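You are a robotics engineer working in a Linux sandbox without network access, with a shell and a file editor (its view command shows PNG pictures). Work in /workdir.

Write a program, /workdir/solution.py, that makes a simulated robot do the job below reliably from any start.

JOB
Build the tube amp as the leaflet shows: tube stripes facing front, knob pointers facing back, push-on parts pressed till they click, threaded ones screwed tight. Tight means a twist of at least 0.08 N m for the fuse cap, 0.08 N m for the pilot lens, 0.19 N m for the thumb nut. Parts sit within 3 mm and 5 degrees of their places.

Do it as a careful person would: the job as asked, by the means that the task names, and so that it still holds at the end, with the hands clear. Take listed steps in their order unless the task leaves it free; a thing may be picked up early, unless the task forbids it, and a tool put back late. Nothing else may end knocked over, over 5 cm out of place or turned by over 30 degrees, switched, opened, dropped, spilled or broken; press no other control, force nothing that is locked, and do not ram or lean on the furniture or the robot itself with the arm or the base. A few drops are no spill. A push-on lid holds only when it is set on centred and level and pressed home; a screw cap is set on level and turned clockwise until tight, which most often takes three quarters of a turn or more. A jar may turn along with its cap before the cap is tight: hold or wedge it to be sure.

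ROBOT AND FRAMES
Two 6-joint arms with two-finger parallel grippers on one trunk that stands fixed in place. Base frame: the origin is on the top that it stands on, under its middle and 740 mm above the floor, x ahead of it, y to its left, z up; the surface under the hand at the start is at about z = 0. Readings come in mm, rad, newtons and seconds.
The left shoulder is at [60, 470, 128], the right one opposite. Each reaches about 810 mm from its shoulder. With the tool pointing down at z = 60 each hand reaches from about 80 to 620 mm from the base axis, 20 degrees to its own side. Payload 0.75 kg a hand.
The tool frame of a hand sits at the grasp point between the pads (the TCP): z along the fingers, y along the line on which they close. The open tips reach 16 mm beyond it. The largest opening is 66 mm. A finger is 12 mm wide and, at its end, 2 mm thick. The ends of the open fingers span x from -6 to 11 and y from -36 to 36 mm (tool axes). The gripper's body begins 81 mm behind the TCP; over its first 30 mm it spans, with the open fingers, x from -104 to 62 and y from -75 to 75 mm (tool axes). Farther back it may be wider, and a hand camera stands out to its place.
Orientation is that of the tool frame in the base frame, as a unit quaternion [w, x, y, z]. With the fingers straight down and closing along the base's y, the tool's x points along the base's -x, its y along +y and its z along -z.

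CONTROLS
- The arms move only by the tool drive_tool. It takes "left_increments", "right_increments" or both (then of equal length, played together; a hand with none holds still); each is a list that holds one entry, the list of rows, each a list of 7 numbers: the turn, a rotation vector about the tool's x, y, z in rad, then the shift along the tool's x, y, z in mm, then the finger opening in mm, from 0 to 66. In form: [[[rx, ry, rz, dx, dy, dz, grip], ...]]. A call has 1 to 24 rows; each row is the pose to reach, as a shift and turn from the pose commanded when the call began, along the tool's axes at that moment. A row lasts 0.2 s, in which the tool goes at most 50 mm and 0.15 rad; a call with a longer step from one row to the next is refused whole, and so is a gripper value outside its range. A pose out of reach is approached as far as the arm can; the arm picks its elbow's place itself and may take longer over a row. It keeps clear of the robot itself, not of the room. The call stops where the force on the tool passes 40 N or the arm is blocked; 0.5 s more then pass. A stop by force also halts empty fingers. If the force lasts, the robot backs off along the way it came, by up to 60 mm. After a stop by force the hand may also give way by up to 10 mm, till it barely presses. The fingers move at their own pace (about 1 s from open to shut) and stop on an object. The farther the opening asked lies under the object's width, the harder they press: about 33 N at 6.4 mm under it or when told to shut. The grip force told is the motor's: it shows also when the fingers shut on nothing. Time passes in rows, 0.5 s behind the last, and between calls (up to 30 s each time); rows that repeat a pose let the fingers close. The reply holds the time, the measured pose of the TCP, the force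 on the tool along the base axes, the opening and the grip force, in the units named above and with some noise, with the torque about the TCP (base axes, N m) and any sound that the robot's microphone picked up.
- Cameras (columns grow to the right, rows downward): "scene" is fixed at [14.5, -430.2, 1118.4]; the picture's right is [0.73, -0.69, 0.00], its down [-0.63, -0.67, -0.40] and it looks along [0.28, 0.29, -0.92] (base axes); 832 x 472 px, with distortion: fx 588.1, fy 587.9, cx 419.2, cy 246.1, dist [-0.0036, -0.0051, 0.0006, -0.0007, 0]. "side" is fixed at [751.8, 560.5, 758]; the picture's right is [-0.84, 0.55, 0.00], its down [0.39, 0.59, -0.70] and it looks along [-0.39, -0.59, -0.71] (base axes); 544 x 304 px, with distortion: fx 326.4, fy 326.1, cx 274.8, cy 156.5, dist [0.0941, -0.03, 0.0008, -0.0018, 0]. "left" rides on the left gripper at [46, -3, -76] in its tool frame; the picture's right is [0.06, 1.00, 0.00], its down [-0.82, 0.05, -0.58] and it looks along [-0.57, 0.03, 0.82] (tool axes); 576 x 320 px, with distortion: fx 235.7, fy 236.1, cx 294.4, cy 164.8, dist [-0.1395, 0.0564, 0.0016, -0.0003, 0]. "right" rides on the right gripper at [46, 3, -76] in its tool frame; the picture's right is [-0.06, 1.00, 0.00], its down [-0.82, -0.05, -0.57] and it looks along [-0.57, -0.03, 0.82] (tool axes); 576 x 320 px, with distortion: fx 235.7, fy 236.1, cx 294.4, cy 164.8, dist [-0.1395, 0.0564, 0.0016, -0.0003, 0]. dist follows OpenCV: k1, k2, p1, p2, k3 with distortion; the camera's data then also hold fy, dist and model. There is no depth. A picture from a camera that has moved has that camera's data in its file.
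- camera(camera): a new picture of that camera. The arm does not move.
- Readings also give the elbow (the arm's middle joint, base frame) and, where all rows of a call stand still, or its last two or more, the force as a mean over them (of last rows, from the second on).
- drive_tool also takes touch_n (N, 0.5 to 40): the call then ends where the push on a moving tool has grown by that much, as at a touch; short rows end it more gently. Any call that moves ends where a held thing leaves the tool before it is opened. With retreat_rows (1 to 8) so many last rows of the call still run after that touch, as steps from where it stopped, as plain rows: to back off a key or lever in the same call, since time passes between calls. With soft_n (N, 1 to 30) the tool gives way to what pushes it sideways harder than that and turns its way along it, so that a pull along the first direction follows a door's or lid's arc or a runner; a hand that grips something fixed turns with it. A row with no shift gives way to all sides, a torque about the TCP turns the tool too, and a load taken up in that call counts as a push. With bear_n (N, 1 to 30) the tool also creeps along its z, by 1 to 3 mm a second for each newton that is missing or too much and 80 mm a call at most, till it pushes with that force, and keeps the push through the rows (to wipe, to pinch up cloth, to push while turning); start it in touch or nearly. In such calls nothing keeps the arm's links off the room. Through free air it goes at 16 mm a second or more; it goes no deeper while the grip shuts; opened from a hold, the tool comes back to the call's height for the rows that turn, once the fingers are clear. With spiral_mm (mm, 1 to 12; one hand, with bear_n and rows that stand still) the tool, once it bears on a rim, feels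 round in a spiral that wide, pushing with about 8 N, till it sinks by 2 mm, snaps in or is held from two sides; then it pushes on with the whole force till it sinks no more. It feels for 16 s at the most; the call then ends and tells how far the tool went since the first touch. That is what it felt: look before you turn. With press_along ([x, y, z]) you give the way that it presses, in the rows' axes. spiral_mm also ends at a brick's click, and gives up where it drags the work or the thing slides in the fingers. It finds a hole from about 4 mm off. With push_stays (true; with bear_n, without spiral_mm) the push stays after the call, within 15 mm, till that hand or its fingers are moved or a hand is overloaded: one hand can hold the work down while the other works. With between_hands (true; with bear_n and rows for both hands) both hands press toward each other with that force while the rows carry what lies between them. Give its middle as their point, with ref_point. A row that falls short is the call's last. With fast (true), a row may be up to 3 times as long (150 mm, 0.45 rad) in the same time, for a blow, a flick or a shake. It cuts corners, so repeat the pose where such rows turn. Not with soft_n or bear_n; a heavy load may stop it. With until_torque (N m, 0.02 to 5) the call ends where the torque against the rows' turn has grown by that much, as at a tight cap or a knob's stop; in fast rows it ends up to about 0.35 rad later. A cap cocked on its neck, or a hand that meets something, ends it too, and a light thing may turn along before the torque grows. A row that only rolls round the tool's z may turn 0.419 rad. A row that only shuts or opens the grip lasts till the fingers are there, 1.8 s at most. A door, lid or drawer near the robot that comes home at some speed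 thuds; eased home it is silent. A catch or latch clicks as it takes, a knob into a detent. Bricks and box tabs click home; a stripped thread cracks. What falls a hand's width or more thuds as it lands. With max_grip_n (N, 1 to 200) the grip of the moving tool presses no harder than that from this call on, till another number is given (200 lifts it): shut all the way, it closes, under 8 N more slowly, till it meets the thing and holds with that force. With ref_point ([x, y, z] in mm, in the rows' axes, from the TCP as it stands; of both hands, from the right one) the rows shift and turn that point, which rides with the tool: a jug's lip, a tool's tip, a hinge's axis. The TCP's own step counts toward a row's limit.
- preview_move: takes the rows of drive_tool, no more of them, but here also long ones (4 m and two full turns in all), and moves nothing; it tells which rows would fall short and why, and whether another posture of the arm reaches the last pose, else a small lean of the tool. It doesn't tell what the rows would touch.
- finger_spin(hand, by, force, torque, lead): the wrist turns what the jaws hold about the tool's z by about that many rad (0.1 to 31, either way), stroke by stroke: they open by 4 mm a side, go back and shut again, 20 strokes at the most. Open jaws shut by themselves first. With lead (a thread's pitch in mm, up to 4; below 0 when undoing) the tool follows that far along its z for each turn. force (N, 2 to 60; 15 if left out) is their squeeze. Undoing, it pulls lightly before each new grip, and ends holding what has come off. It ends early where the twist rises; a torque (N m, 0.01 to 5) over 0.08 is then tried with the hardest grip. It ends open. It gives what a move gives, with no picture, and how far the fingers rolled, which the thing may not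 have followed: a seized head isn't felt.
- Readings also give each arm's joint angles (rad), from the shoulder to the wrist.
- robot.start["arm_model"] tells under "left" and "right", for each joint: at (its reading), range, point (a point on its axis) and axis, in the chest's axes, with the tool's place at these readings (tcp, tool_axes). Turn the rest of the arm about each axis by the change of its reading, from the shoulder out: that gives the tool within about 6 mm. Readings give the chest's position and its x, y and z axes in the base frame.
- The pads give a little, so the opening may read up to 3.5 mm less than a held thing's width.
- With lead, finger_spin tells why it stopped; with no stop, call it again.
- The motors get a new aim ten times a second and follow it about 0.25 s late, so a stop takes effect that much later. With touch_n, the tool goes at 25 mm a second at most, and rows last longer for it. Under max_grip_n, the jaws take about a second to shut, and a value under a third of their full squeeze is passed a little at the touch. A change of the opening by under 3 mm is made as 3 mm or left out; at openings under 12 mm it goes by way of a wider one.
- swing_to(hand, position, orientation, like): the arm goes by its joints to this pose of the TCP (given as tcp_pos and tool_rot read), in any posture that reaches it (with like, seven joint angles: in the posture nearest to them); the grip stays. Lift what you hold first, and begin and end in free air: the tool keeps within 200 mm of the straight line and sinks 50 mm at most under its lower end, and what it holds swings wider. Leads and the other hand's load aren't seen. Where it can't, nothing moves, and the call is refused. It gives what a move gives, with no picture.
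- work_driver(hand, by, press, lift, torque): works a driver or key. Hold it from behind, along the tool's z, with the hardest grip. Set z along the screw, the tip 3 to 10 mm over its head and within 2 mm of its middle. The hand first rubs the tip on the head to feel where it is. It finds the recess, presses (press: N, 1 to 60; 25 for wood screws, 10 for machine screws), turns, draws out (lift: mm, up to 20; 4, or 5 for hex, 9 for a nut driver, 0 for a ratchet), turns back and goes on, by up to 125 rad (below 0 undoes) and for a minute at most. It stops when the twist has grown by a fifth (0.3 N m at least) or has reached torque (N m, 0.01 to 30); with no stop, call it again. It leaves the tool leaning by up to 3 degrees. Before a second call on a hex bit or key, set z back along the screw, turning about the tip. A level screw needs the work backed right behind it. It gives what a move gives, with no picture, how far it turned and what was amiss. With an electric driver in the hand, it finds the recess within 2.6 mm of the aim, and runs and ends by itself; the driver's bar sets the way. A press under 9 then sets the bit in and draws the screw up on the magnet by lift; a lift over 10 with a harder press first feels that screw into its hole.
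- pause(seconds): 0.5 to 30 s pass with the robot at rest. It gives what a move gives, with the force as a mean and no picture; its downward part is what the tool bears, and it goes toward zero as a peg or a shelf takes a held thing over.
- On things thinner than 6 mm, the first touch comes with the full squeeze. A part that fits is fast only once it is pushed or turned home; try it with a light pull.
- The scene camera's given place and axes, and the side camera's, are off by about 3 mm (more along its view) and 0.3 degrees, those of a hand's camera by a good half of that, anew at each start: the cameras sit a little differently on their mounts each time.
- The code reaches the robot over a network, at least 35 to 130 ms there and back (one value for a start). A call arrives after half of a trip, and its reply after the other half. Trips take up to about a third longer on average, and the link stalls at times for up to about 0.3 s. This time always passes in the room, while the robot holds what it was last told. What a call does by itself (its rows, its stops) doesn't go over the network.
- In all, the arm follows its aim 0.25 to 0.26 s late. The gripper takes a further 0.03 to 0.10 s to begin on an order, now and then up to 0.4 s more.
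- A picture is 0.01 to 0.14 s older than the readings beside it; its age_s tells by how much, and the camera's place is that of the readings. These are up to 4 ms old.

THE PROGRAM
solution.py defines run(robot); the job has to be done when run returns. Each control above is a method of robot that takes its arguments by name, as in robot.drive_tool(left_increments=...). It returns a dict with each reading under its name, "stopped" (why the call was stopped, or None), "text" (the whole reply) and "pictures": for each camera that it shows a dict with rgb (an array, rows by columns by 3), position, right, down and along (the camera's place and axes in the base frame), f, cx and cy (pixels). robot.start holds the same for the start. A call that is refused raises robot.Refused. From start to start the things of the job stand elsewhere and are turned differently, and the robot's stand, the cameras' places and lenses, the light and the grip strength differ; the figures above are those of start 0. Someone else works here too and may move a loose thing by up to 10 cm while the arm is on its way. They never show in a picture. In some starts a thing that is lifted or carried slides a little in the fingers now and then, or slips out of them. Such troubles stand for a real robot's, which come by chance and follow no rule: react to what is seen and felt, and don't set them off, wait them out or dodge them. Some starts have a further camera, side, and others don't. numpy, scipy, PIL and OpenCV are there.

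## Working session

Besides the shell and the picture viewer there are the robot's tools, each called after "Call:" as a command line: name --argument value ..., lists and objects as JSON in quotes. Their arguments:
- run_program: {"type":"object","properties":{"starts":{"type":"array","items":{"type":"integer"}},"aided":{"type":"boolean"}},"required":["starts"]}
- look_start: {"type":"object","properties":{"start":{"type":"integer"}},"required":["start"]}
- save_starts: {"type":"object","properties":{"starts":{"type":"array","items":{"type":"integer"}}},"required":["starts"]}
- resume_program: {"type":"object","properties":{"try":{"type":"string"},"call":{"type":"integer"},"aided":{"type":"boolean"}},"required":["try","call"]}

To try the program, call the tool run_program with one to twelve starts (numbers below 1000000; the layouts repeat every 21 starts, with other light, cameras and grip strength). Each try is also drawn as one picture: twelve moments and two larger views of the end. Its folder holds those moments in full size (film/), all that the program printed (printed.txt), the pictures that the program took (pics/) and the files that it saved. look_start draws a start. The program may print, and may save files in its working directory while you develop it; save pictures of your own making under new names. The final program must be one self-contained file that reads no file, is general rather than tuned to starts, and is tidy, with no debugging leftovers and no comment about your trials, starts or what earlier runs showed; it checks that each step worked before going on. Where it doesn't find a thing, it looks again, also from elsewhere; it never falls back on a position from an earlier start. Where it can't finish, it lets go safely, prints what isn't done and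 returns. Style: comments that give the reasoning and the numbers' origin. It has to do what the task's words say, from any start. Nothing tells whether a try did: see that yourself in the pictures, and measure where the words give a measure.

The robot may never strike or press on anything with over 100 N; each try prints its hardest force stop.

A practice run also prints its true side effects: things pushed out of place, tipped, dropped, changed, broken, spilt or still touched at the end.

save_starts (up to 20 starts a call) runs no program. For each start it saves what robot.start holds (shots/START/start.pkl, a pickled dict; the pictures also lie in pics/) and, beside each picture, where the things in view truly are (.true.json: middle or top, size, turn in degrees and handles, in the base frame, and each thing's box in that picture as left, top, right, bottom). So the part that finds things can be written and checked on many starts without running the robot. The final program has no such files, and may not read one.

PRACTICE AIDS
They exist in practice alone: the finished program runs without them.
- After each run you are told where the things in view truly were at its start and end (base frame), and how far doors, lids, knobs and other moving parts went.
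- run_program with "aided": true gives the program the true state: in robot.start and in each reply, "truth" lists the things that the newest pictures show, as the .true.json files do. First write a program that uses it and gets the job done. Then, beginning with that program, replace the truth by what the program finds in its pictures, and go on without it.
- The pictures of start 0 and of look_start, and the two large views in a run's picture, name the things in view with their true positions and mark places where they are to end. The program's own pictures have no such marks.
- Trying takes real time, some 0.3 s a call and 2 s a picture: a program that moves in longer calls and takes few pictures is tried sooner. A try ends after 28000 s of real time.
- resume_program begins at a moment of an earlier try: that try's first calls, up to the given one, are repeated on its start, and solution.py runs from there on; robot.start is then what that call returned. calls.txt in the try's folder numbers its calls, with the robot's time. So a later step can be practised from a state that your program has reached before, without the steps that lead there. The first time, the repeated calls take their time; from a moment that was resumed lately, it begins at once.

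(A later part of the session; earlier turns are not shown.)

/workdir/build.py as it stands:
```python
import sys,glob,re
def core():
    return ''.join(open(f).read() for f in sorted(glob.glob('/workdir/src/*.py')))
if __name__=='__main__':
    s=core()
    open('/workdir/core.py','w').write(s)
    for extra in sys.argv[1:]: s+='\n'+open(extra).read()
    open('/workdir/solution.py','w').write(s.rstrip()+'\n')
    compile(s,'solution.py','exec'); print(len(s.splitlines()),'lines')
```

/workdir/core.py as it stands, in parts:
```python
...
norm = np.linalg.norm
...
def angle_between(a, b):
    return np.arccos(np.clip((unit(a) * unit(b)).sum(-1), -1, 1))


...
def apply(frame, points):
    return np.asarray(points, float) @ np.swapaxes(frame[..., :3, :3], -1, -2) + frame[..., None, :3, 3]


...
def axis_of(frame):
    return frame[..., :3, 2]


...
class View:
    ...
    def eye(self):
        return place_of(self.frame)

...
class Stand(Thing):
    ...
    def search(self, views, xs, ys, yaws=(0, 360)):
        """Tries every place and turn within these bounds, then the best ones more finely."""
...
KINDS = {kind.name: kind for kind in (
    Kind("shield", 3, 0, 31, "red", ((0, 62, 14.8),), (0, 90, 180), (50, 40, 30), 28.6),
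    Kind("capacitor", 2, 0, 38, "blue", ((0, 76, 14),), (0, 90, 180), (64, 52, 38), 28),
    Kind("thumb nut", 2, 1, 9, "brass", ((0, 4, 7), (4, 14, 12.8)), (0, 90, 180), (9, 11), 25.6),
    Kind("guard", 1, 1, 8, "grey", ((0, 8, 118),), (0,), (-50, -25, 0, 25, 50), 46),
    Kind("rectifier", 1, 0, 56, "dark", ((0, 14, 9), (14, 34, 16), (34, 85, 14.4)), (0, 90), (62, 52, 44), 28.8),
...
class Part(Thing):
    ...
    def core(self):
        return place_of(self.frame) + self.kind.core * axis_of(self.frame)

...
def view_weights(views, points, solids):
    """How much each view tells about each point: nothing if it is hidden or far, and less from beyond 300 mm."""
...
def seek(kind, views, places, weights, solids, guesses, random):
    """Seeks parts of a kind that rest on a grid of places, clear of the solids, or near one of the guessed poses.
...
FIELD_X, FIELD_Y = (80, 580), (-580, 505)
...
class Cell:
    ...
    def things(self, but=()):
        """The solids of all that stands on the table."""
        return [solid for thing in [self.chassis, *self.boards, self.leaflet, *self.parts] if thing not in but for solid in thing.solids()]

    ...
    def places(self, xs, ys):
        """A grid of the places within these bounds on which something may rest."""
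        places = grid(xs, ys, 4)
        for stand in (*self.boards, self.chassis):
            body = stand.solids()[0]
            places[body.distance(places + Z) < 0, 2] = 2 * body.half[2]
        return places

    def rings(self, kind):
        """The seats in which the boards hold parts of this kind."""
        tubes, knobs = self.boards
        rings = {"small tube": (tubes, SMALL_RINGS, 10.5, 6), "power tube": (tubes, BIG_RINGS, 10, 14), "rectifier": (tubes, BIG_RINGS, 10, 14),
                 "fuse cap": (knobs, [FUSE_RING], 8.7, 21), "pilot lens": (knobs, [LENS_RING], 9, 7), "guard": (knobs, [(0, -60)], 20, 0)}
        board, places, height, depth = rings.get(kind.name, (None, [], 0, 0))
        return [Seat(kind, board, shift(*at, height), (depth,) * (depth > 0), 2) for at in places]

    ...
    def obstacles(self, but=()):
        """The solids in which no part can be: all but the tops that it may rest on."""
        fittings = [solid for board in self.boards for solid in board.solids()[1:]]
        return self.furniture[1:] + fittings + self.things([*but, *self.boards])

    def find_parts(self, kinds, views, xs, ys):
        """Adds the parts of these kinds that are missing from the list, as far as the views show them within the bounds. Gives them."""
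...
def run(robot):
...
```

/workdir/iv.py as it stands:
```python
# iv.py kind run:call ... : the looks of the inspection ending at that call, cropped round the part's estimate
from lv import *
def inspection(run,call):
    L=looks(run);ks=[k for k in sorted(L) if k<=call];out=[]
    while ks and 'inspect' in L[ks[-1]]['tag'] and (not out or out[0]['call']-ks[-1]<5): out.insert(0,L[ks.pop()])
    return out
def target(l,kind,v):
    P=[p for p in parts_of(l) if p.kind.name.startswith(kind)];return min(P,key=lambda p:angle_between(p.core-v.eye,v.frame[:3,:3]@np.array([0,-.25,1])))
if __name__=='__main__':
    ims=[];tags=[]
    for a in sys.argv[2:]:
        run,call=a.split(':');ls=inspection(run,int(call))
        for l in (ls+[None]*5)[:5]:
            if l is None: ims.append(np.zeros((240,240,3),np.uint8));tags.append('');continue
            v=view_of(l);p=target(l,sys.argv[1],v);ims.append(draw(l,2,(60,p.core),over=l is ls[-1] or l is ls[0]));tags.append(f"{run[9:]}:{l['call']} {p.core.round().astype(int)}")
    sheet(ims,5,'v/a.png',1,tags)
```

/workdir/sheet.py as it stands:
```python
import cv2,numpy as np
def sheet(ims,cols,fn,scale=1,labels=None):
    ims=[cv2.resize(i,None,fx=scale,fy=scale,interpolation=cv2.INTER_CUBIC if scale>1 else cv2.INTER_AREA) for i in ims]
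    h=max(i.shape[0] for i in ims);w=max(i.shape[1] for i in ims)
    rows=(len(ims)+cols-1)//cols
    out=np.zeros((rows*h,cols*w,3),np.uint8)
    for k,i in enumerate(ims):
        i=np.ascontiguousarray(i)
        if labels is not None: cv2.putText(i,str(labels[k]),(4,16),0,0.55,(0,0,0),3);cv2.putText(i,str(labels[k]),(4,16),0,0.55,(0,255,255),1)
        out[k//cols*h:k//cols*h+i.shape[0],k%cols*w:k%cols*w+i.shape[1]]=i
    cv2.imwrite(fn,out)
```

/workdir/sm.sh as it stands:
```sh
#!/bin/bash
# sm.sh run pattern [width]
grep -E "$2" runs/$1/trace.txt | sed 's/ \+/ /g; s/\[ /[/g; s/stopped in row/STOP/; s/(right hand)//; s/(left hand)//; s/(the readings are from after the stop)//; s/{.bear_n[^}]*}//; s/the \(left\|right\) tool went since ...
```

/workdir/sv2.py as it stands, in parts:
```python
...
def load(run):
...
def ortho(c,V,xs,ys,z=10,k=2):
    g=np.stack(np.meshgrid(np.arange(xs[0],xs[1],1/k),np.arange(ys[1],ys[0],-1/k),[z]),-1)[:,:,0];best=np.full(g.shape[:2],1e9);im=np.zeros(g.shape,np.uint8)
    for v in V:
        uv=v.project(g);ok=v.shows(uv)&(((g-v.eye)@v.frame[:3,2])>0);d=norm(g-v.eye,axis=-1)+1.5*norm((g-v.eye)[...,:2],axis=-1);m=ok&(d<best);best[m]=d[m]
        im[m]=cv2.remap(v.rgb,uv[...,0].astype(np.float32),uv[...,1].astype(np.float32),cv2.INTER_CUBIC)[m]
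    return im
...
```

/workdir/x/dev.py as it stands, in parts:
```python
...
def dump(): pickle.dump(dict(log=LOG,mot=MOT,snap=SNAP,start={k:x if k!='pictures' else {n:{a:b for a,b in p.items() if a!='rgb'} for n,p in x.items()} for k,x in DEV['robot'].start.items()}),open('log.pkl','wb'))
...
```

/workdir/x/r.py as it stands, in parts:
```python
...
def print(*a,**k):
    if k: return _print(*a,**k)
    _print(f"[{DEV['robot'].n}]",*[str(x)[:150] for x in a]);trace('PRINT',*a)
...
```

```bash
cd /workdir; ./sm.sh 033_start8 "INSPECT|EXAMINE|TROUBLE|PLAN|SET_IN|FIND" 150 | head -50; echo; ./sm.sh 033_start7 "INSPECT|EXAMINE|TROUBLE|PLAN|SET_IN|FIND" 150 | head -30
```

```text
[126] FIND_PARTS missing [] guard@[350. -459. 28.] ax[-0. -1. 100.] rectifier@[302. 313. 66.] ax[-0. -3. 100.] pilot lens@[385. -400. 15.] ax[7. -5. -
[133] EXAMINE fuse cap v2 [105, 2, 100]
[135] EXAMINE fuse cap v3 [89, 2, 100]
[137] EXAMINE fuse cap v4 [85, 4, 100]
[140] EXAMINE fuse cap v5 [90, 1, 100]
[140] INSPECT TROUBLE the fuse cap@[493. -308. 6.] ax[4. 17. -98.] 
[140] FILL TROUBLE the fuse cap is not where it seemed to be
[153] FIND_PARTS missing [] fuse cap@[364. -327. 30.] ax[-0. 6. 100.]
[159] EXAMINE fuse cap v2 [73, 0, 100]
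[162] EXAMINE fuse cap v3 [80, 11, 100]
[164] EXAMINE fuse cap v4 [59, 24, 100]
[164] INSPECT TROUBLE the fuse cap@[371. -332. 11.] ax[11. -11. 99.] 
[164] FIND_PARTS missing [] fuse cap@[370. -328. 32.] ax[-2. -1. 100.]
[168] EXAMINE fuse cap v2 [87, 37, 100]
[170] EXAMINE fuse cap v3 [120, 17, 100]
[170] INSPECT fuse cap@[369. -331. 15.] ax[-0. 0. 100.] 
[174] EXAMINE fuse cap v2 [85, 1, 100]
[176] EXAMINE fuse cap v3 [93, 0, 100]
[180] EXAMINE fuse cap v4 [36, 4, 100]
[180] INSPECT TROUBLE the fuse cap@[364. -335. 10.] ax[-5. -15. 99.] 
[180] FILL TROUBLE the fuse cap is not where it seemed to be
[192] FIND_PARTS missing [] fuse cap@[364. -327. 30.] ax[-16. 6. 99.]
[199] EXAMINE fuse cap v2 [87, 13, 100]
[202] EXAMINE fuse cap v3 [125, 16, 100]
[202] INSPECT fuse cap@[368. -332. 12.] ax[0. -0. 100.] 
[207] EXAMINE fuse cap v2 [87, 6, 100]
[211] EXAMINE fuse cap v3 [91, 1, 100]
[213] EXAMINE fuse cap v4 [106, 8, 100]
[216] EXAMINE fuse cap v5 [120, 13, 100]
[216] INSPECT fuse cap@[369. -330. 12.] ax[8. 19. 98.] 
[216] PLAN_PUSH fuse cap@[369. -330. 12.] ax[8. 19. 98.] right tilt 27 at [367.8 -351.9 32.4] push [33.5 73.8 0. ]
[229] EXAMINE fuse cap v2 [74, 4, 100]
[231] EXAMINE fuse cap v3 [59, 3, 100]
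[231] INSPECT TROUBLE the fuse cap@[403. -283. 19.] ax[43. -59. 69.] 
[231] FILL TROUBLE the fuse cap is not where it seemed to be
[244] FIND_PARTS missing [] fuse cap@[370. -279. 13.] ax[-46. 54. 71.]
[249] EXAMINE fuse cap v2 [123, 8, 100]
[249] INSPECT fuse cap@[373. -275. 5.] ax[-16. 97. -18.] 
[254] EXAMINE fuse cap v2 [82, 7, 100]
[256] EXAMINE fuse cap v3 [89, 2, 100]
[261] EXAMINE fuse cap v4 [103, 8, 100]
[265] EXAMINE fuse cap v5 [88, 8, 100]
[265] INSPECT TROUBLE the fuse cap@[374. -277. 4.] ax[15. -26. 95.] 
[265] FILL TROUBLE the fuse cap is not where it seemed to be
[282] FIND_PARTS missing [] fuse cap@[361. -276. 31.] ax[-3. 6. 100.]
[286] EXAMINE fuse cap v2 [93, 0, 100]
[288] EXAMINE fuse cap v3 [103, 5, 100]
[290] EXAMINE fuse cap v4 [107, 10, 100]
[292] EXAMINE fuse cap v5 [106, 6, 100]
[292] INSPECT fuse cap@[373. -280. 11.] ax[67. 12. 73.] 

[123] FIND_PARTS missing [] guard@[345. -450. 28.] ax[-0. 0. 100.] rectifier@[297. 313. 66.] ax[1. 1. 100.] pilot lens@[382. -372. 13.] ax[-0. -6. -10
[128] EXAMINE fuse cap v2 [116, 10, 100]
[128] INSPECT fuse cap@[501. -391. 10.] ax[-69. 40. 60.] 
[128] PLAN fuse cap right cost 6.1 tilt 8/45 at [-1.7 -0.4 29.8] to [128. 216. 12.1] stroke 0.0
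[143] SET_IN rel[-0.6 0.4 -1. ] tilt0.3 yaw-12
[154] EXAMINE fuse cap v2 [87, 2, 100]
[156] EXAMINE fuse cap v3 [91, 3, 100]
[158] EXAMINE fuse cap v4 [83, 10, 100]
[161] EXAMINE fuse cap v5 [79, 3, 100]
[161] INSPECT TROUBLE the fuse cap@[127. 185. -1.] ax[-11. 13. -99.] 
[161] FILL TROUBLE the fuse cap is not where it seemed to be
[176] FIND_PARTS missing [] fuse cap@[188. 55. 73.] ax[-12. 92. 37.]
[180] EXAMINE fuse cap v2 [90, 3, 100]
[182] EXAMINE fuse cap v3 [63, 2, 100]
[182] INSPECT TROUBLE the fuse cap@[187. 49. 82.] ax[20. -23. 95.] 
[182] FIND_PARTS missing ['fuse cap'] 
[254] FIND_PARTS missing [] fuse cap@[373. -126. 71.] ax[5. -1. 100.]
[259] EXAMINE fuse cap v2 [106, 52, 100]
[261] EXAMINE fuse cap v3 [80, 17, 100]
[264] EXAMINE fuse cap v4 [67, 14, 100]
[264] INSPECT TROUBLE the fuse cap@[373. -140. 95.] ax[-6. 3. 100.] 
[264] FIND_PARTS missing [] fuse cap@[373. -124. 72.] ax[-14. 1. 99.]
[269] EXAMINE fuse cap v2 [95, 41, 100]
[271] EXAMINE fuse cap v3 [68, 9, 100]
[271] INSPECT TROUBLE the fuse cap@[383. -125. 81.] ax[46. 28. 84.] 
[271] FIND_PARTS missing [] fuse cap@[371. -126. 72.] ax[0. -2. 100.]
[275] EXAMINE fuse cap v2 [80, 37, 100]
[278] EXAMINE fuse cap v3 [60, 12, 100]
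[278] INSPECT TROUBLE the fuse cap@[356. -125. 88.] ax[-10. -5. 99.] 
[278] FIND_PARTS missing [] fuse cap@[328. -443. 43.] ax[-4. -1. 100.]
```

```bash
cd /workdir; python3 iv.py fuse 033_start8:140 033_start7:128 033_start7:161 033_start8:170
```

```text
(no output)
```

View /workdir/v/a.png

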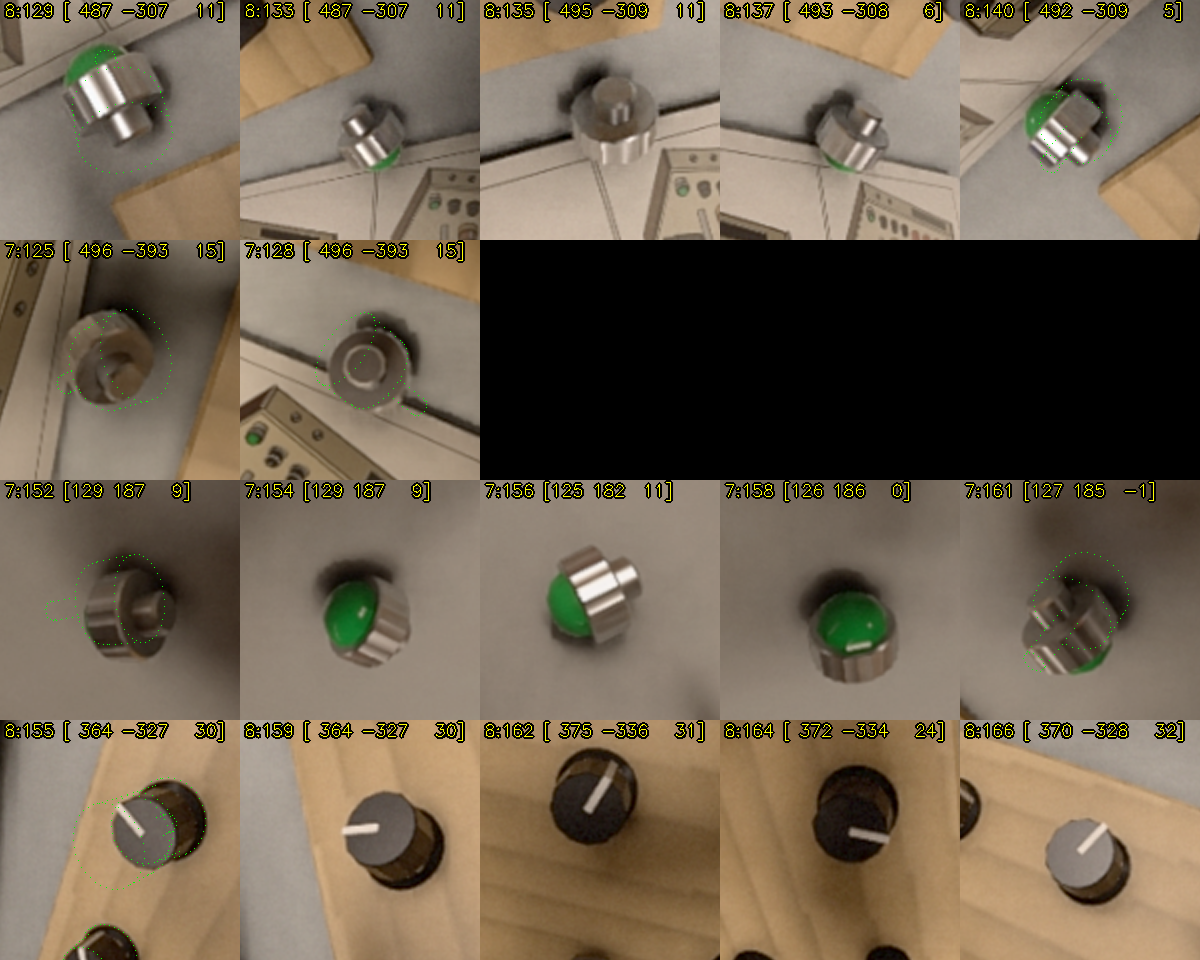

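```bash
cd /workdir; cat > t51.py <<'E'
from sv2 import *
ims=[]
for r in sys.argv[1:]:
    c,V,P=load(r);k=1.5;xs,ys=(150,550),(-520,-220);im=np.ascontiguousarray(ortho(c,V,xs,ys,k=k,z=14)[...,::-1])
    for p in P:
        if p.kind.board==1 and p.kind.round:
            u=(int((p.core[0]-xs[0])*k),int((ys[1]-p.core[1])*k));cv2.circle(im,u,24,(0,255,0),1);cv2.putText(im,p.kind.name[:5],(u[0]+20,u[1]-16),0,.5,(0,0,255),1)
    ims.append(im);print(r,len(V),[(p.kind.name,p.core.round().tolist(),axis_of(p.frame).round(1).tolist()) for p in P if p.kind.board==1 and p.kind.round])
sheet(ims,2,'v/a.png',1,sys.argv[1:])
E
python3 t51.py 033_start7 033_start8
```

```text
033_start7 42 [('thumb nut', [146.0, -336.0, 8.0], [0.1, -0.0, 1.0]), ('thumb nut', [415.0, -300.0, 17.0], [0.0, -0.0, 1.0]), ('knob', [262.0, -324.0, 19.0], [0.1, 0.1, 1.0]), ('knob', [310.0, -322.0, 19.0], [0.0, 0.0, 1.0]), ('knob', [369.0, -322.0, 21.0], [0.0, 0.0, 1.0]), ('pilot lens', [382.0, -372.0, 13.0], [-0.0, -0.1, -1.0]), ('fuse cap', [496.0, -393.0, 15.0], [-0.6, -0.6, 0.5])]
033_start8 43 [('thumb nut', [184.0, -299.0, 11.0], [0.1, -0.0, 1.0]), ('thumb nut', [311.0, -389.0, 16.0], [-0.1, -0.1, 1.0]), ('knob', [248.0, -337.0, 20.0], [0.1, -0.0, 1.0]), ('knob', [309.0, -333.0, 19.0], [0.1, -0.0, 1.0]), ('knob', [369.0, -330.0, 19.0], [0.0, 0.1, 1.0]), ('pilot lens', [385.0, -400.0, 15.0], [0.1, -0.0, -1.0]), ('fuse cap', [487.0, -307.0, 11.0], [-0.7, -0.1, 0.7])]
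```

View /workdir/v/a.png

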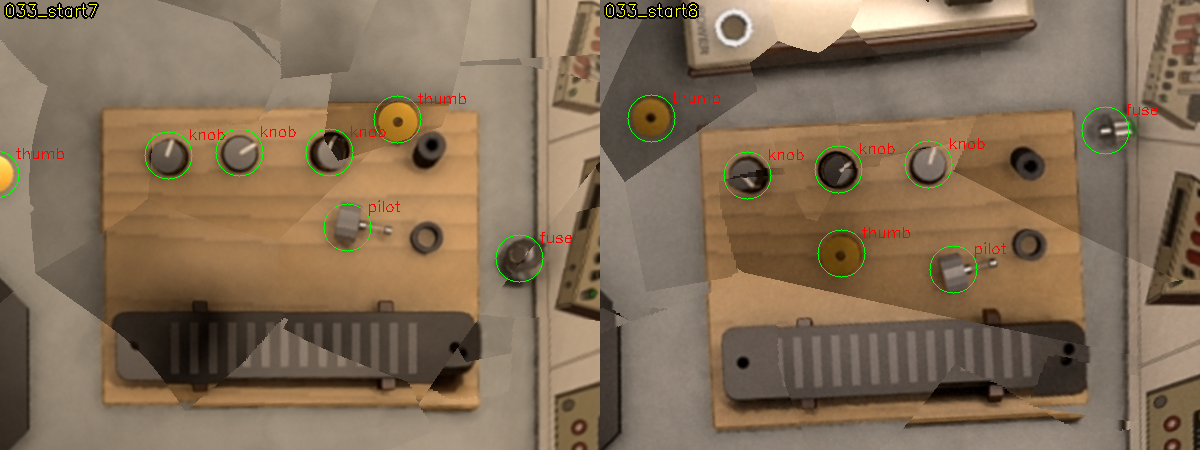

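```bash
cd /workdir; python3 build.py; ls runs | tr '\n' ' '; cat t43.py; cat t34.py | head -40
```

```text
2107 lines
003_start2 004_start2 005_start2 006_start15 007_start15 008_start4 009_start2 010_start0 010_start1 010_start9 011_start4 012_start4 013_start4 014_start4 015_start0 016_start4 017_start0 018_start0 019_start0 020_start0 021_start0 022_start1 022_start12 022_start13 022_start14 022_start18 022_start2 022_start3 022_start4 022_start6 022_start7 023_start0 023_start10 023_start11 023_start15 023_start16 023_start17 023_start19 023_start20 023_start3 023_start5 023_start8 023_start9 024_start0 024_start11 025_start0 026_start0 027_start0 028_start0 029_start0 030_start0 031_start15 031_start16 031_start3 031_start9 032_start1 032_start15 032_start16 032_start2 032_start3 032_start4 032_start6 032_start9 033_start10 033_start11 033_start2 033_start4 033_start5 033_start7 033_start8 033_start9 from sv2 import *
import time
T={'032_start2':{'fuse cap':(490,-360),'pilot lens':(410,-343)},'032_start4':{'fuse cap':(486,-296),'pilot lens':(406,-405)},'032_start9':{'pilot lens':(490,-382),'fuse cap':(428,-332)},'032_start1':{'fuse cap':(492,-318),'pilot lens':(438,-376)}}
for r,t in T.items():
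    c,V,P=load(r);c.parts=[p for p in P if p.kind.name not in t]
    for name,xy in t.items():
        k=KINDS[name];homes=[s.frame for s in c.rings(k)]
        for xs,ys in((FIELD_X,FIELD_Y),((xy[0]-10,xy[0]+10),(xy[1]-10,xy[1]+10))):
            t0=time.time();pl=c.places(xs,ys);w=view_weights(V,pl+15*Z,c.things());F=seek(k,V,pl,w,c.obstacles(),homes*(xs is FIELD_X),c.random)
            print(r[9:],name[:5],xy,f'{time.time()-t0:.0f}s w{w.sum(0).mean():.1f}',*[f"{s:.2f}{apply(f,[k.core*Z])[0].round().astype(int)}{np.degrees(angle_between(axis_of(f),Z)):.0f}" for s,f in F[:4 if xs is FIELD_X else 2]])
# offline planner test on survey states
import sys,time,pickle
from core import *
np.set_printoptions(precision=1,suppress=True,linewidth=200)
def load23(n,run='023',k=-1):
    d=pickle.load(open(f'runs/{run}_start{n}/log.pkl','rb'));st=d['snap'][k]
    class R: start=pickle.load(open(f'shots/{n}/start.pkl','rb'))
    c=Cell(R)
    for a,x in zip(c.arms,st['arms']): a.errors,a.doubt=x['errors'],x['doubt']
    for s,(f,dd) in zip((c.chassis,*c.boards,c.leaflet),st['stands']): s.frame,s.doubt=f,dd
    c.unseen=[];c.parts=[Part(KINDS[p['kind']],p['frame']) for p in st['parts']];return c
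def load22(n):
    import os,sv
    c,views,T,d=sv.load(n);fn=f'runs/022_start{n}/parts.pkl'
    if not os.path.exists(fn):
        views=[v for v in views if v.camera!='scene'];c.leaflet.search([v for v in views if v.eye[1]<-150],(460,580),(-480,-340),(-16,17))
        c.find_parts([v for v in views if v.camera!='scene'],FIELD_X,FIELD_Y);pickle.dump(([(p.kind.name,p.frame) for p in c.parts],[s.frame for s in(*c.boards,c.leaflet)]),open(fn,'wb'))
    P,S=pickle.load(open(fn,'rb'));import core
    class R: start=d['start']
    e=Cell(R);e.unseen=[];e.parts=[Part(KINDS[k],f) for k,f in P];e.chassis.frame=c.chassis.frame
    for a,b in zip(e.arms,c.arms): a.errors=b.errors
    for s,f in zip((*e.boards,e.leaflet),S): s.frame=f
    return e
if __name__=='__main__':
  for n in map(int,sys.argv[1:]):
    c=load23(n,k=0) if n in(0,5,8,10) else load22(n);P=Planner(c);t0=time.process_time();out=[]
    for seat in chassis_seats(c.chassis):
        ps=[p for p in c.parts if p.kind is seat.kind and p.seat is None]
        if not ps: out.append(seat.kind.name[:5]+':none');continue
        for p in ps: p.straighten()
        p=min(ps,key=lambda p:P.costs(p,p.frame).min());s=seat.kind.name[:5]+':'
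        if p.kind.marked: p.shape=Marked(p.kind.shape);p.frame=p.frame@turn(Z,c.random.uniform(0,7))
        for k in range(4):
            try: m=P.plan(p,seat)
            except Trouble as e: s+=' '+type(e).__name__;break
            t1=np.degrees(angle_between(axis_of(p.frame@m.grasp),-Z));p.frame=m.seat.frame@m.spin;t2=np.degrees(angle_between(axis_of(p.frame@m.grasp),-Z))
            s+=f'{m.arm.side[0]}{t1:.0f}/{t2:.0f}'+('' if m.seat is seat else '>' if p.frame[2,2]>.5 else '_')
            if m.seat is seat: s+=f'({m.cost:.1f})';break
        p.frame=seat.frame;p.seat=seat
        if seat.torque:
```

```bash
cd /workdir; cat sv.py | head -40; python3 - <<'E'
import pickle
for r in ('023_start0','023_start17','023_start19','023_start20','023_start11'):
    d=pickle.load(open(f'runs/{r}/log.pkl','rb'));print(r,d.keys(),len(d['log']),[s['call'] for s in d['snap']],d['log'][0].keys())
E
```

```text
from dv import *
NAMES={'tube shield':'shield','filter capacitor':'capacitor','power tube':'power tube','rectifier tube':'rectifier','small tube':'small tube','amp knob':'knob','tube guard':'guard'}
def load(n,run='022'):
    d=pickle.load(open(f'runs/{run}_start{n}/survey.pkl','rb'))
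    views=[]
    for l in d['log']:
        v=View(l['pic'],l['side'])
        if 'frame' in l: v.frame=l['frame'];v.joints=l['joints'];v.tracked=l['tracked']
        views.append(v)
    class R: start=d['start']
    c=Cell(R)
    for a,(e,C) in zip(c.arms,d['err']): a.errors,a.doubt=e,C
    for s,f in zip([c.chassis,*c.boards,c.leaflet],d['stands']): s.frame=f;s.doubt=spread((.1,.1,1.5),(6,6,.4))
    for v,l in zip(views,d['log']):
        if v.camera!='scene' and v.joints is not None:
            a=c.arms[v.camera=='right'];v.block_fingers(inv(a.mount),l['width'] or 66);f=v.frame;a.locate(v);v.frame=f
    T={}
    for t in d['start']['truth'] if isinstance(d['start']['truth'],list) else d['start']['truth']['things']: T[(t['name'],tuple(np.round(t['centre'],0)))]=t
    T=list(T.values())
    tc=[t for t in T if t['name']=='amp chassis'][0];c.gauge=c.chassis.frame@inv(shift(*tc['centre'][:2])@turn(Z,rad(tc['yaw']))@shift(0,1))
    return c,views,T,d
def err(c,T,p):
    mid=apply(inv(c.gauge)@p.frame,[[0,0,p.kind.height/2]])[0]
    return min([norm(mid-t['centre']) for t in T if NAMES.get(t['name'])==p.kind.name],default=-1)
023_start0 dict_keys(['log', 'snap', 'start']) 82 [122, 218] dict_keys(['call', 'arms', 'stands', 'unseen', 'parts', 'side', 'frame', 'vdoubt', 'joints', 'tracked', 'width', 'tool', 'tag', 'truth'])Traceback (most recent call last):
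  File "<stdin>", line 3, in <module>
FileNotFoundError: [Errno 2] No such file or directory: 'runs/023_start17/log.pkl'
```

```bash
cd /workdir; for r in runs/023_*; do echo $r $(ls $r | tr '\n' ' ') $(ls $r/pics 2>/dev/null | wc -l); done; df -h /workdir | tail -1; cat fake.py | head -60
```

```text
runs/023_start0 calls.txt film film.png log.pkl pics printed.txt solution.py trace.txt 174
runs/023_start10 calls.txt film film.png log.pkl pics printed.txt solution.py trace.txt 144
runs/023_start11 calls.txt film film.png log.pkl pics printed.txt solution.py trace.txt 58
runs/023_start15 calls.txt film film.png pics printed.txt solution.py trace.txt 98
runs/023_start16 pics printed.txt solution.py trace.txt 98
runs/023_start17 pics printed.txt solution.py trace.txt 98
runs/023_start19 pics printed.txt solution.py trace.txt 98
runs/023_start20 calls.txt film film.png log.pkl pics printed.txt solution.py trace.txt 12
runs/023_start3 pics printed.txt solution.py trace.txt 98
runs/023_start5 calls.txt film film.png log.pkl pics printed.txt solution.py trace.txt 174
runs/023_start8 calls.txt film film.png log.pkl pics printed.txt solution.py trace.txt 166
runs/023_start9 calls.txt film film.png pics printed.txt solution.py trace.txt 98
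/dev/vda        252G  4.2G   78G   6% /
# kinematic dry run of the whole job on surveyed layouts: catches crashes, reach and route failures
import sys,time,pickle,traceback,core
from core import *
import t34
class Fake:
    class Refused(Exception): pass
    def __init__(s,n,c):
        s.start=pickle.load(open(f'shots/{n}/start.pkl','rb'));s.n=0;s.pics=0;s.rows=0;s.r=dict(s.start);s.cmd={};s.strokes=0
    def sync(s,a):
        q=s.cmd[a.side]+SAG;q=q-np.clip(q-s.q[a.side],-FRICTION,FRICTION);s.q[a.side]=q;T=joint_frames(a.shoulder,q)[-1]
        s.r[a.side+'_tcp_pos']=place_of(T);x=Rotation.from_matrix(T[:3,:3]).as_quat();s.r[a.side+'_tool_rot']=[x[3],*x[:3]]
    def drive_tool(s,**k):
        s.n+=1;h='left' if 'left_increments' in k else 'right';a=s.job.cell.arms[h=='right'];R=np.array(k[h+'_increments'][0]);s.rows+=len(R);assert 1<=len(R)<=24
        P=np.concatenate([[np.eye(4)],pose(R[:,3:6],rotation(R[:,:3]))]);d=twist_between(P[:-1],P[1:]);assert norm(d[:,:3],axis=1).max()<=.15 and norm(d[:,3:],axis=1).max()<=50
        s.cmd[h]=solve_joints(a.shoulder,joint_frames(a.shoulder,s.cmd[h])[-1]@P[-1]);assert np.isfinite(s.cmd[h]).all()
        fr=[f.name for f in traceback.extract_stack()];s.r['stopped']=None;s.r['text']=''
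        if 'stroke' in fr and 'until_torque' in k:
            s.strokes+=1
            if s.strokes>4: s.r["stopped"]="torque";s.cmd[h]=s.q[h]
        if 'press_on_top' in fr and 'press' in fr: s.r['text']='heard: snap'
        elif 'press' in fr: pass
        elif not(k.get('until_torque') and s.r['stopped']): s.sync(a)
        s.r[h+'_width']=R[-1,6] if R[-1,6]>0 else s.kind.width-1
        return dict(s.r)
    def pause(s,seconds): return dict(s.r)
    def camera(s,camera):
        s.pics+=1;p=dict(s.start['pictures'][camera])
        if camera!='scene':
            a=s.job.cell.arms[camera=='right'];T=joint_frames(a.shoulder,s.q[camera])[-1]@a.nominal_mount;p.update(position=place_of(T),right=T[:3,0],down=T[:3,1],along=T[:3,2])
        return dict(pictures={camera:p},text="")
def fake(n):
    c=t34.load23(n,k=0) if n in(0,5,8,10) else t34.load22(n);r=Fake(n,c);j=Job(r);r.job=j;e=j.cell;e.unseen=[];e.parts=c.parts
    for a,b in zip(e.arms,c.arms): a.errors=b.errors;a.doubt=a.doubt*1e-4
    for a,b in zip((e.chassis,*e.boards,e.leaflet),(c.chassis,*c.boards,c.leaflet)): a.frame=b.frame;a.doubt=spread(.1,.3)
    r.cmd={a.side:a.command for a in e.arms};r.q={a.side:a.joints for a in e.arms};return j,r
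core.fit=lambda view,shape,prior,cov,solids=():Fit(prior,np.eye(6),100,.9)
core.seek=lambda kind,views,places,weights,solids,guesses,random:[(.7,g) for g in guesses]
def fm(p,views,solids):
    if not p.__dict__.get('spun'): p.spun=True;p.frame=p.frame@turn(Z,np.random.uniform(0,7))
    p.shape=Marked(p.kind.shape);return .7
Part.find_mark=fm
if __name__=='__main__':
  for n in map(int,sys.argv[1:]):
    j,r=fake(n);t=time.process_time();out=[]
    for i,s in enumerate(j.seats):
        r.kind=s.kind;r.strokes=0
        try: j.fill(s)
        except Trouble as e:
            out.append(f'{i}:{e} [{">".join(f.name for f in traceback.extract_tb(e.__traceback__)[2:])}]')
            for a in j.cell.arms:
                if a.part: p=a.part;a.part=p.hold=None;p.frame=s.frame;p.seat=s
    print(n,f'{time.process_time()-t:.0f}s calls {r.n} rows {r.rows} pics {r.pics}',*out,sep='\n   ',flush=True)
```

```bash
cd /workdir; cat > sva.py <<'E'
# uniform loader of survey data: load(run) -> cell without parts, views
from lv import *
import sv2,sv
RUNS=['023_start0','032_start1','033_start2','032_start3','033_start4','033_start5','032_start6','033_start7','033_start8','033_start9','033_start10','033_start11','022_start12','022_start13','022_start14','032_start15','032_start16','022_start18',
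      '022_start1','022_start2','022_start3','022_start4','022_start6','022_start7','023_start5','023_start8','023_start10','031_start15','031_start16','031_start3','031_start9','032_start2','032_start4','032_start9']
def load(run):
    if run.startswith('022'):
        c0,V,T,d=sv.load(int(run[9:]));V=[v for v in V if v.camera!='scene']
        c0.leaflet.search([v for v in V if v.eye[1]<-150],(460,580),(-480,-340),(-16,17));c0.unseen=[]
        for v,l in zip(V,[l for l in d['log'] if l['side']!='scene']): v.rgb=l['pic']['rgb']
        c0.find_parts([],V,(80,90),(0,10));return c0,V
    c,V,P=sv2.load(run);return c,V
E
cat > t52.py <<'E'
from sva import *
SM=('thumb nut','knob','pilot lens','fuse cap');out={}
for r in RUNS[int(sys.argv[1])::2]:
    c,V=load(r);V=[v for v in V if v.eye[1]<0];xs,ys=FIELD_X,(-580,-150)
    c.find_parts([KINDS['guard']],V,xs,ys);pl=c.places(xs,ys);w=view_weights(V,pl+15*Z,c.things());out[r]={}
    for n in SM:
        k=KINDS[n];F=seek(k,V,pl,w,c.obstacles(),[s.frame for s in c.rings(k)],c.random);out[r][n]=[(s,f) for s,f in F if s>.2]
    pickle.dump(out,open(f'/tmp/c{sys.argv[1]}.pkl','wb'))
E
time (python3 t52.py 0 & python3 t52.py 1; wait)
```

```text
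real	5m55.720s
user	11m27.853s
sys	0m3.688s
```

```bash
cd /workdir; cat > t53.py <<'E'
from sva import *
D={**pickle.load(open('/tmp/c0.pkl','rb')),**pickle.load(open('/tmp/c1.pkl','rb'))}
SM=('thumb nut','knob','pilot lens','fuse cap')
for r in sorted(D,key=lambda r:(int(r[9:]),r)):
    C=sorted([(s,n,apply(f,[KINDS[n].core*Z])[0],np.degrees(angle_between(axis_of(f),Z))) for n in SM for s,f in D[r][n]],key=lambda x:-x[0]);O=[]
    for s,n,p,a in C:
        for o in O:
            if norm((o['p']-p)[:2])<16: o.setdefault(n,(s,a));break
        else: O.append({'p':p,n:(s,a)})
    print(r[:3],r[9:],' | '.join(f"{o['p'][0]:.0f},{o['p'][1]:.0f} "+' '.join(f"{n[0]}{100*v[0]:.0f}"+(f'/{v[1]:.0f}' if n[0] in 'pf' and i==1 else '') for i,(n,v) in enumerate(o.items()) if n!='p' and i<3) for o in O[:9]))
E
python3 t53.py
```

```text
023 0 334,-370 p76/6 t21 | 190,-317 p68/175 t68 | 259,-326 k64 p55 | 475,-344 p64/177 t58 | 379,-327 k62 p56 | 319,-326 k61 p54 | 388,-276 f45/92 p40 | 148,-157 f35/63 | 356,-446 f35/2
022 1 440,-376 p77/11 | 363,-320 k70 p56 | 315,-320 k69 p58 | 134,-307 p68/165 t63 | 360,-388 p66/174 t60 | 268,-307 k63 p53 | 495,-320 f37/147 p33 | 135,-202 f34/57 k21 | 407,-457 f33/6
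032 1 438,-377 p76/17 | 134,-309 t73 p68 | 361,-322 k70 p56 | 360,-389 p67/174 t65 | 312,-321 k66 p52 | 267,-308 k65 p59 | 492,-318 f44/92 k33 | 311,-438 f36/8 k22 | 327,-437 f36/9
022 2 334,-375 t77 p67 | 247,-350 t72 p65 | 365,-317 k66 p57 | 304,-318 k63 p53 | 246,-306 k63 p55 | 408,-341 p57/78 f37 | 489,-360 p42/176 f39 | 301,-435 f36/6 k20 | 486,-342 f35/53
032 2 246,-349 t77 p64 | 335,-374 t71 p67 | 246,-306 k70 p54 | 304,-318 k69 p54 | 365,-318 k66 p52 | 410,-342 p55/80 f37 | 484,-360 f39/56 p37 | 376,-436 f36/3 k21 | 409,-437 f33/8
033 2 246,-349 t77 p65 | 334,-374 t70 p67 | 247,-305 k69 p55 | 304,-317 k68 p55 | 365,-318 k67 p54 | 408,-341 p51/71 f37 | 488,-361 p39/128 f37 | 408,-436 f32/5 | 478,-339 f31/61
022 3 440,-206 f49/61 p31 | 297,-330 p49/127 k38 | 473,-265 f46/58 p33 | 295,-352 k45 p42 | 256,-348 p45/96 k45 | 450,-252 p42/124 f40 | 553,-273 f41/57 k25 | 455,-232 f41/17 | 380,-149 k40
031 3 271,-510 t71 p64 | 260,-340 k66 p54 | 461,-372 p66/7 k21 | 347,-342 k66 p51 | 301,-329 k65 p50 | 331,-386 t60 p59 | 407,-348 f43/91 p41 | 265,-467 f41/11 | 229,-467 f38/6
032 3 271,-511 t74 p65 | 331,-385 t67 p57 | 261,-340 k64 p54 | 348,-342 k62 p53 | 301,-330 k61 p50 | 461,-372 p61/8 | 405,-350 f43/88 p42 | 231,-468 f38/6 | 309,-467 f36/4
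022 4 337,-383 t74 p64 | 306,-327 k72 p57 | 366,-325 k72 p56 | 247,-330 k71 p56 | 268,-386 p69/168 t68 | 406,-406 p59/170 k43 | 485,-295 f48/176 p42 | 238,-471 k38 | 456,-445 k38
032 4 246,-330 k73 p51 | 268,-385 t72 p66 | 367,-325 k71 p54 | 306,-327 k71 p54 | 339,-383 p65/167 t62 | 408,-406 p58/170 k37 | 483,-296 f44/176 p39 | 430,-326 f34/7 | 311,-463 f34/5 k22
033 4 268,-385 t75 p67 | 246,-330 k74 p51 | 306,-327 k71 p54 | 366,-326 k70 p53 | 338,-383 p66/170 t61 | 407,-406 p59/171 f41 | 483,-296 f49/174 p46 | 428,-327 f43/11 | 430,-382 f33/151 p30
023 5 390,-377 p79/14 k32 | 116,-330 t74 p65 | 473,-313 t73 p62 | 357,-317 k70 p53 | 297,-315 k69 p52 | 238,-313 k66 p57 | 403,-273 f52/92 k40 | 416,-168 f35/88 | 486,-300 f35/61
033 5 117,-330 t77 p68 | 389,-377 p74/6 k25 | 473,-313 t70 p60 | 237,-314 k70 p55 | 297,-315 k69 p47 | 356,-316 k67 p52 | 403,-274 f45/99 p33 | 106,-579 k37 | 219,-453 k35 f28
022 6 246,-327 k69 p58 | 306,-325 k68 p52 | 336,-382 t65 p60 | 366,-325 k62 p48 | 267,-394 p62/178 t58 | 405,-409 p55/170 k38 | 463,-378 f40/84 p39 | 236,-462 f39/5 | 308,-444 f33/12
032 6 266,-396 t76 p64 | 246,-326 k71 p55 | 306,-325 k69 p58 | 336,-382 t68 p63 | 367,-326 k68 p54 | 407,-411 p53/156 f38 | 464,-377 f39/91 p39 | 243,-238 f34/54 | 368,-463 f34/9
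022 7 146,-335 t77 p68 | 415,-300 t76 p63 | 370,-321 k71 p59 | 263,-324 k70 p60 | 309,-322 k68 p57 | 499,-390 f52/171 p48 | 382,-368 p47/179 f46 | 510,-157 f33/60 | 515,-385 f32/68
033 7 146,-336 t79 p65 | 262,-324 k69 p52 | 415,-300 t68 p60 | 369,-322 k64 p54 | 309,-322 k64 p50 | 383,-372 p47/175 f44 | 496,-392 f44/56 p44 | 513,-428 f38/123 | 240,-458 f37/9
023 8 248,-336 k71 p53 | 369,-330 k69 p56 | 308,-333 k69 p55 | 184,-300 t69 p64 | 311,-389 t68 p67 | 382,-402 p44/165 f44 | 492,-308 f42/160 p35 | 325,-467 f32/7 | 359,-465 f32/11
033 8 249,-337 k72 p54 | 309,-333 k72 p52 | 183,-299 t71 p67 | 369,-330 k69 p51 | 311,-389 t67 p63 | 385,-400 f47/90 p47 | 491,-307 f43/179 p34 | 431,-324 f34/10 | 276,-474 f32/4
031 9 362,-331 k68 p53 | 171,-307 p68/163 t62 | 248,-322 k67 p53 | 302,-330 k67 p55 | 331,-387 p66/170 t57 | 490,-381 p50/156 f48 | 428,-330 f47/7 | 424,-390 p44/143 f34 | 471,-384 f36/111
032 9 362,-331 k70 p50 | 248,-322 k69 p50 | 302,-330 k67 p55 | 332,-386 p65/173 t61 | 169,-307 p63/165 t61 | 429,-331 f49/9 | 487,-382 p48/164 f46 | 427,-390 p40/131 f33 | 394,-470 f39/15
033 9 248,-322 k70 p55 | 362,-331 k69 p53 | 169,-307 p69/167 t64 | 332,-388 p67/177 t60 | 302,-331 k67 p52 | 430,-330 f47/12 | 487,-384 p41/175 f40 | 426,-390 p41/131 f34 | 227,-473 k36 f34
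023 10 457,-376 p68/5 | 299,-368 t67 p64 | 381,-386 p66/165 t61 | 231,-307 k65 p51 | 309,-323 k64 p55 | 369,-321 k62 p52 | 428,-262 f45/153 p35 | 407,-257 f38/54 | 430,-322 f35/8
033 10 299,-368 t71 p64 | 308,-322 k69 p57 | 379,-385 t69 p62 | 368,-321 k68 p55 | 456,-377 p66/13 | 232,-307 k61 p55 | 422,-261 f45/11 p34 | 308,-441 f33/16 | 412,-444 f32/8
033 11 411,-360 p77/12 t25 | 268,-388 t72 p65 | 307,-330 k70 p53 | 248,-334 k70 p58 | 366,-328 k69 p55 | 339,-386 t67 p65 | 431,-302 f45/85 p40 | 498,-377 f35/115 | 426,-321 f33/11
022 12 125,-321 t78 p70 | 436,-390 p76/6 | 366,-339 k70 p60 | 330,-418 t68 p65 | 308,-344 k65 p55 | 260,-344 k65 p58 | 407,-325 p46/174 f46 | 311,-461 f38/12 k28 | 461,-463 k37
022 13 328,-378 p77/16 t25 | 386,-388 t77 p63 | 180,-297 t72 p71 | 253,-323 k69 p55 | 362,-333 k68 p59 | 313,-322 k68 f45 | 437,-379 p66/165 k51 | 437,-323 p64/173 k55 | 501,-373 f44/151 k37
022 14 365,-282 t81 p69 | 425,-350 p73/12 t21 | 362,-323 k69 p57 | 302,-323 k68 p56 | 241,-323 k67 p50 | 259,-378 p66/168 t55 | 347,-394 p48/174 f46 | 302,-460 f38/4 k28 | 229,-466 k36
031 15 109,-324 t78 p67 | 413,-352 p77/12 | 469,-356 t75 p69 | 237,-331 k72 p55 | 297,-331 k69 p54 | 356,-331 k65 p55 | 446,-304 f46/90 p41 | 419,-331 f42/6 | 486,-346 f38/67
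032 15 108,-324 t79 p68 | 469,-356 t76 p69 | 415,-352 p75/24 | 237,-332 k73 p53 | 297,-331 k69 p53 | 357,-330 k69 p51 | 447,-304 f44/91 p37 | 483,-344 f37/63 | 417,-331 f35/5
031 16 387,-378 p80/16 t23 | 188,-340 t73 p70 | 243,-316 k71 p54 | 305,-328 k68 p52 | 366,-329 k66 p54 | 476,-396 p58/155 t54 | 441,-311 f41/90 p39 | 341,-462 f34/18 k30 | 407,-449 f34/7
032 16 387,-378 p80/2 t22 | 188,-340 t73 p66 | 244,-315 k72 p53 | 305,-329 k71 p52 | 366,-329 k69 p54 | 474,-394 p64/168 t63 | 441,-312 f41/89 p39 | 447,-451 k36 | 480,-379 f36/104
022 18 448,-389 p76/13 | 327,-390 t74 p63 | 178,-298 t74 p69 | 385,-330 k72 p59 | 324,-328 k68 p51 | 264,-326 k65 p53 | 379,-409 p49/166 f48 | 247,-446 k34 | 307,-445 f33/2 k26
```

```bash
cd /workdir; cat t45.py; grep -h "INSPECT.*pilot" runs/03[123]*/trace.txt | sed 's/ \+/ /g' | cut -c1-80 | awk 'NR%2' | head -40
```

```text
# replays the judgement of every inspection of the runs
from iv import *
from t40 import from_run
import re
def inspections(run):
    for l in open(f'runs/{run}/trace.txt'):
        m=re.match(r'\[(\d+)\] INSPECT (TROUBLE the )?(.{5})',l)
        if m: yield int(m.group(1)),bool(m.group(2)),m.group(3)
if __name__=='__main__':
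  for run in sys.argv[2:]:
    out=[]
    for call,bad,name in inspections(run):
        if not(bad or sys.argv[1]=='all' or name in('fuse ','pilot')): continue
        ls=inspection(run,call)
        c=from_run(run,ls[0]['call']);V=[view_of(l) for l in ls];t=target(ls[0],name.strip(),V[0]);p=min(c.parts,key=lambda p:norm(p.core-t.core)+50*(p.kind is not t.kind))
        r=c.examine(p,V);out.append(f"{'X' if bad else ''}{name[:3]}{call}v{len(V)}:"+','.join(str(int(100*x)) for x in r[:3]))
    print(run[9:],*out,flush=True)
[241] INSPECT pilot lens@[ 414. -352. 24.] ax[ -0. -0. 100.] [200.0, 67.0, 52.0,
[287] INSPECT pilot lens@[ 80. -243. 12.] ax[ 48. -88. 0.] [200.0, 54.0, 38.0, [
[397] INSPECT pilot lens@[ 81. -243. 13.] ax[ 52. -85. -0.] [200.0, 54.0, 44.0, 
[506] INSPECT pilot lens@[ 83. -241. 13.] ax[ 52. -85. -0.] [200.0, 57.0, 43.0, 
[615] INSPECT pilot lens@[ 83. -242. 12.] ax[ 50. -86. 0.] [200.0, 50.0, 42.0, [
[240] INSPECT pilot lens@[ 413. -352. 25.] ax[13. -4. 99.] [200.0, 68.0, 53.0, [
[287] INSPECT pilot lens@[ 461. -372. 22.] ax[ -0. 0. 100.] [200.0, 58.0, 36.0, 
[273] INSPECT pilot lens@[129. -69. 13.] ax[-47. -89. -0.] [400.0, 46.0, 32.0, [
[271] INSPECT TROUBLE the pilot lens is not where it seemed to be
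[309] INSPECT TROUBLE the pilot lens is not where it seemed to be
[343] INSPECT TROUBLE the pilot lens is not where it seemed to be
[208] INSPECT pilot lens@[ 455. -377. 24.] ax[16. -1. 99.] 
[256] INSPECT pilot lens@[ 80. -179. 13.] ax[ 88. -47. -0.] 
[253] INSPECT pilot lens@[ 493. -381. 11.] ax[ 67. -7. -74.] 
[306] INSPECT pilot lens@[ 425. -391. 25.] ax[ -0. 0. 100.] 
```

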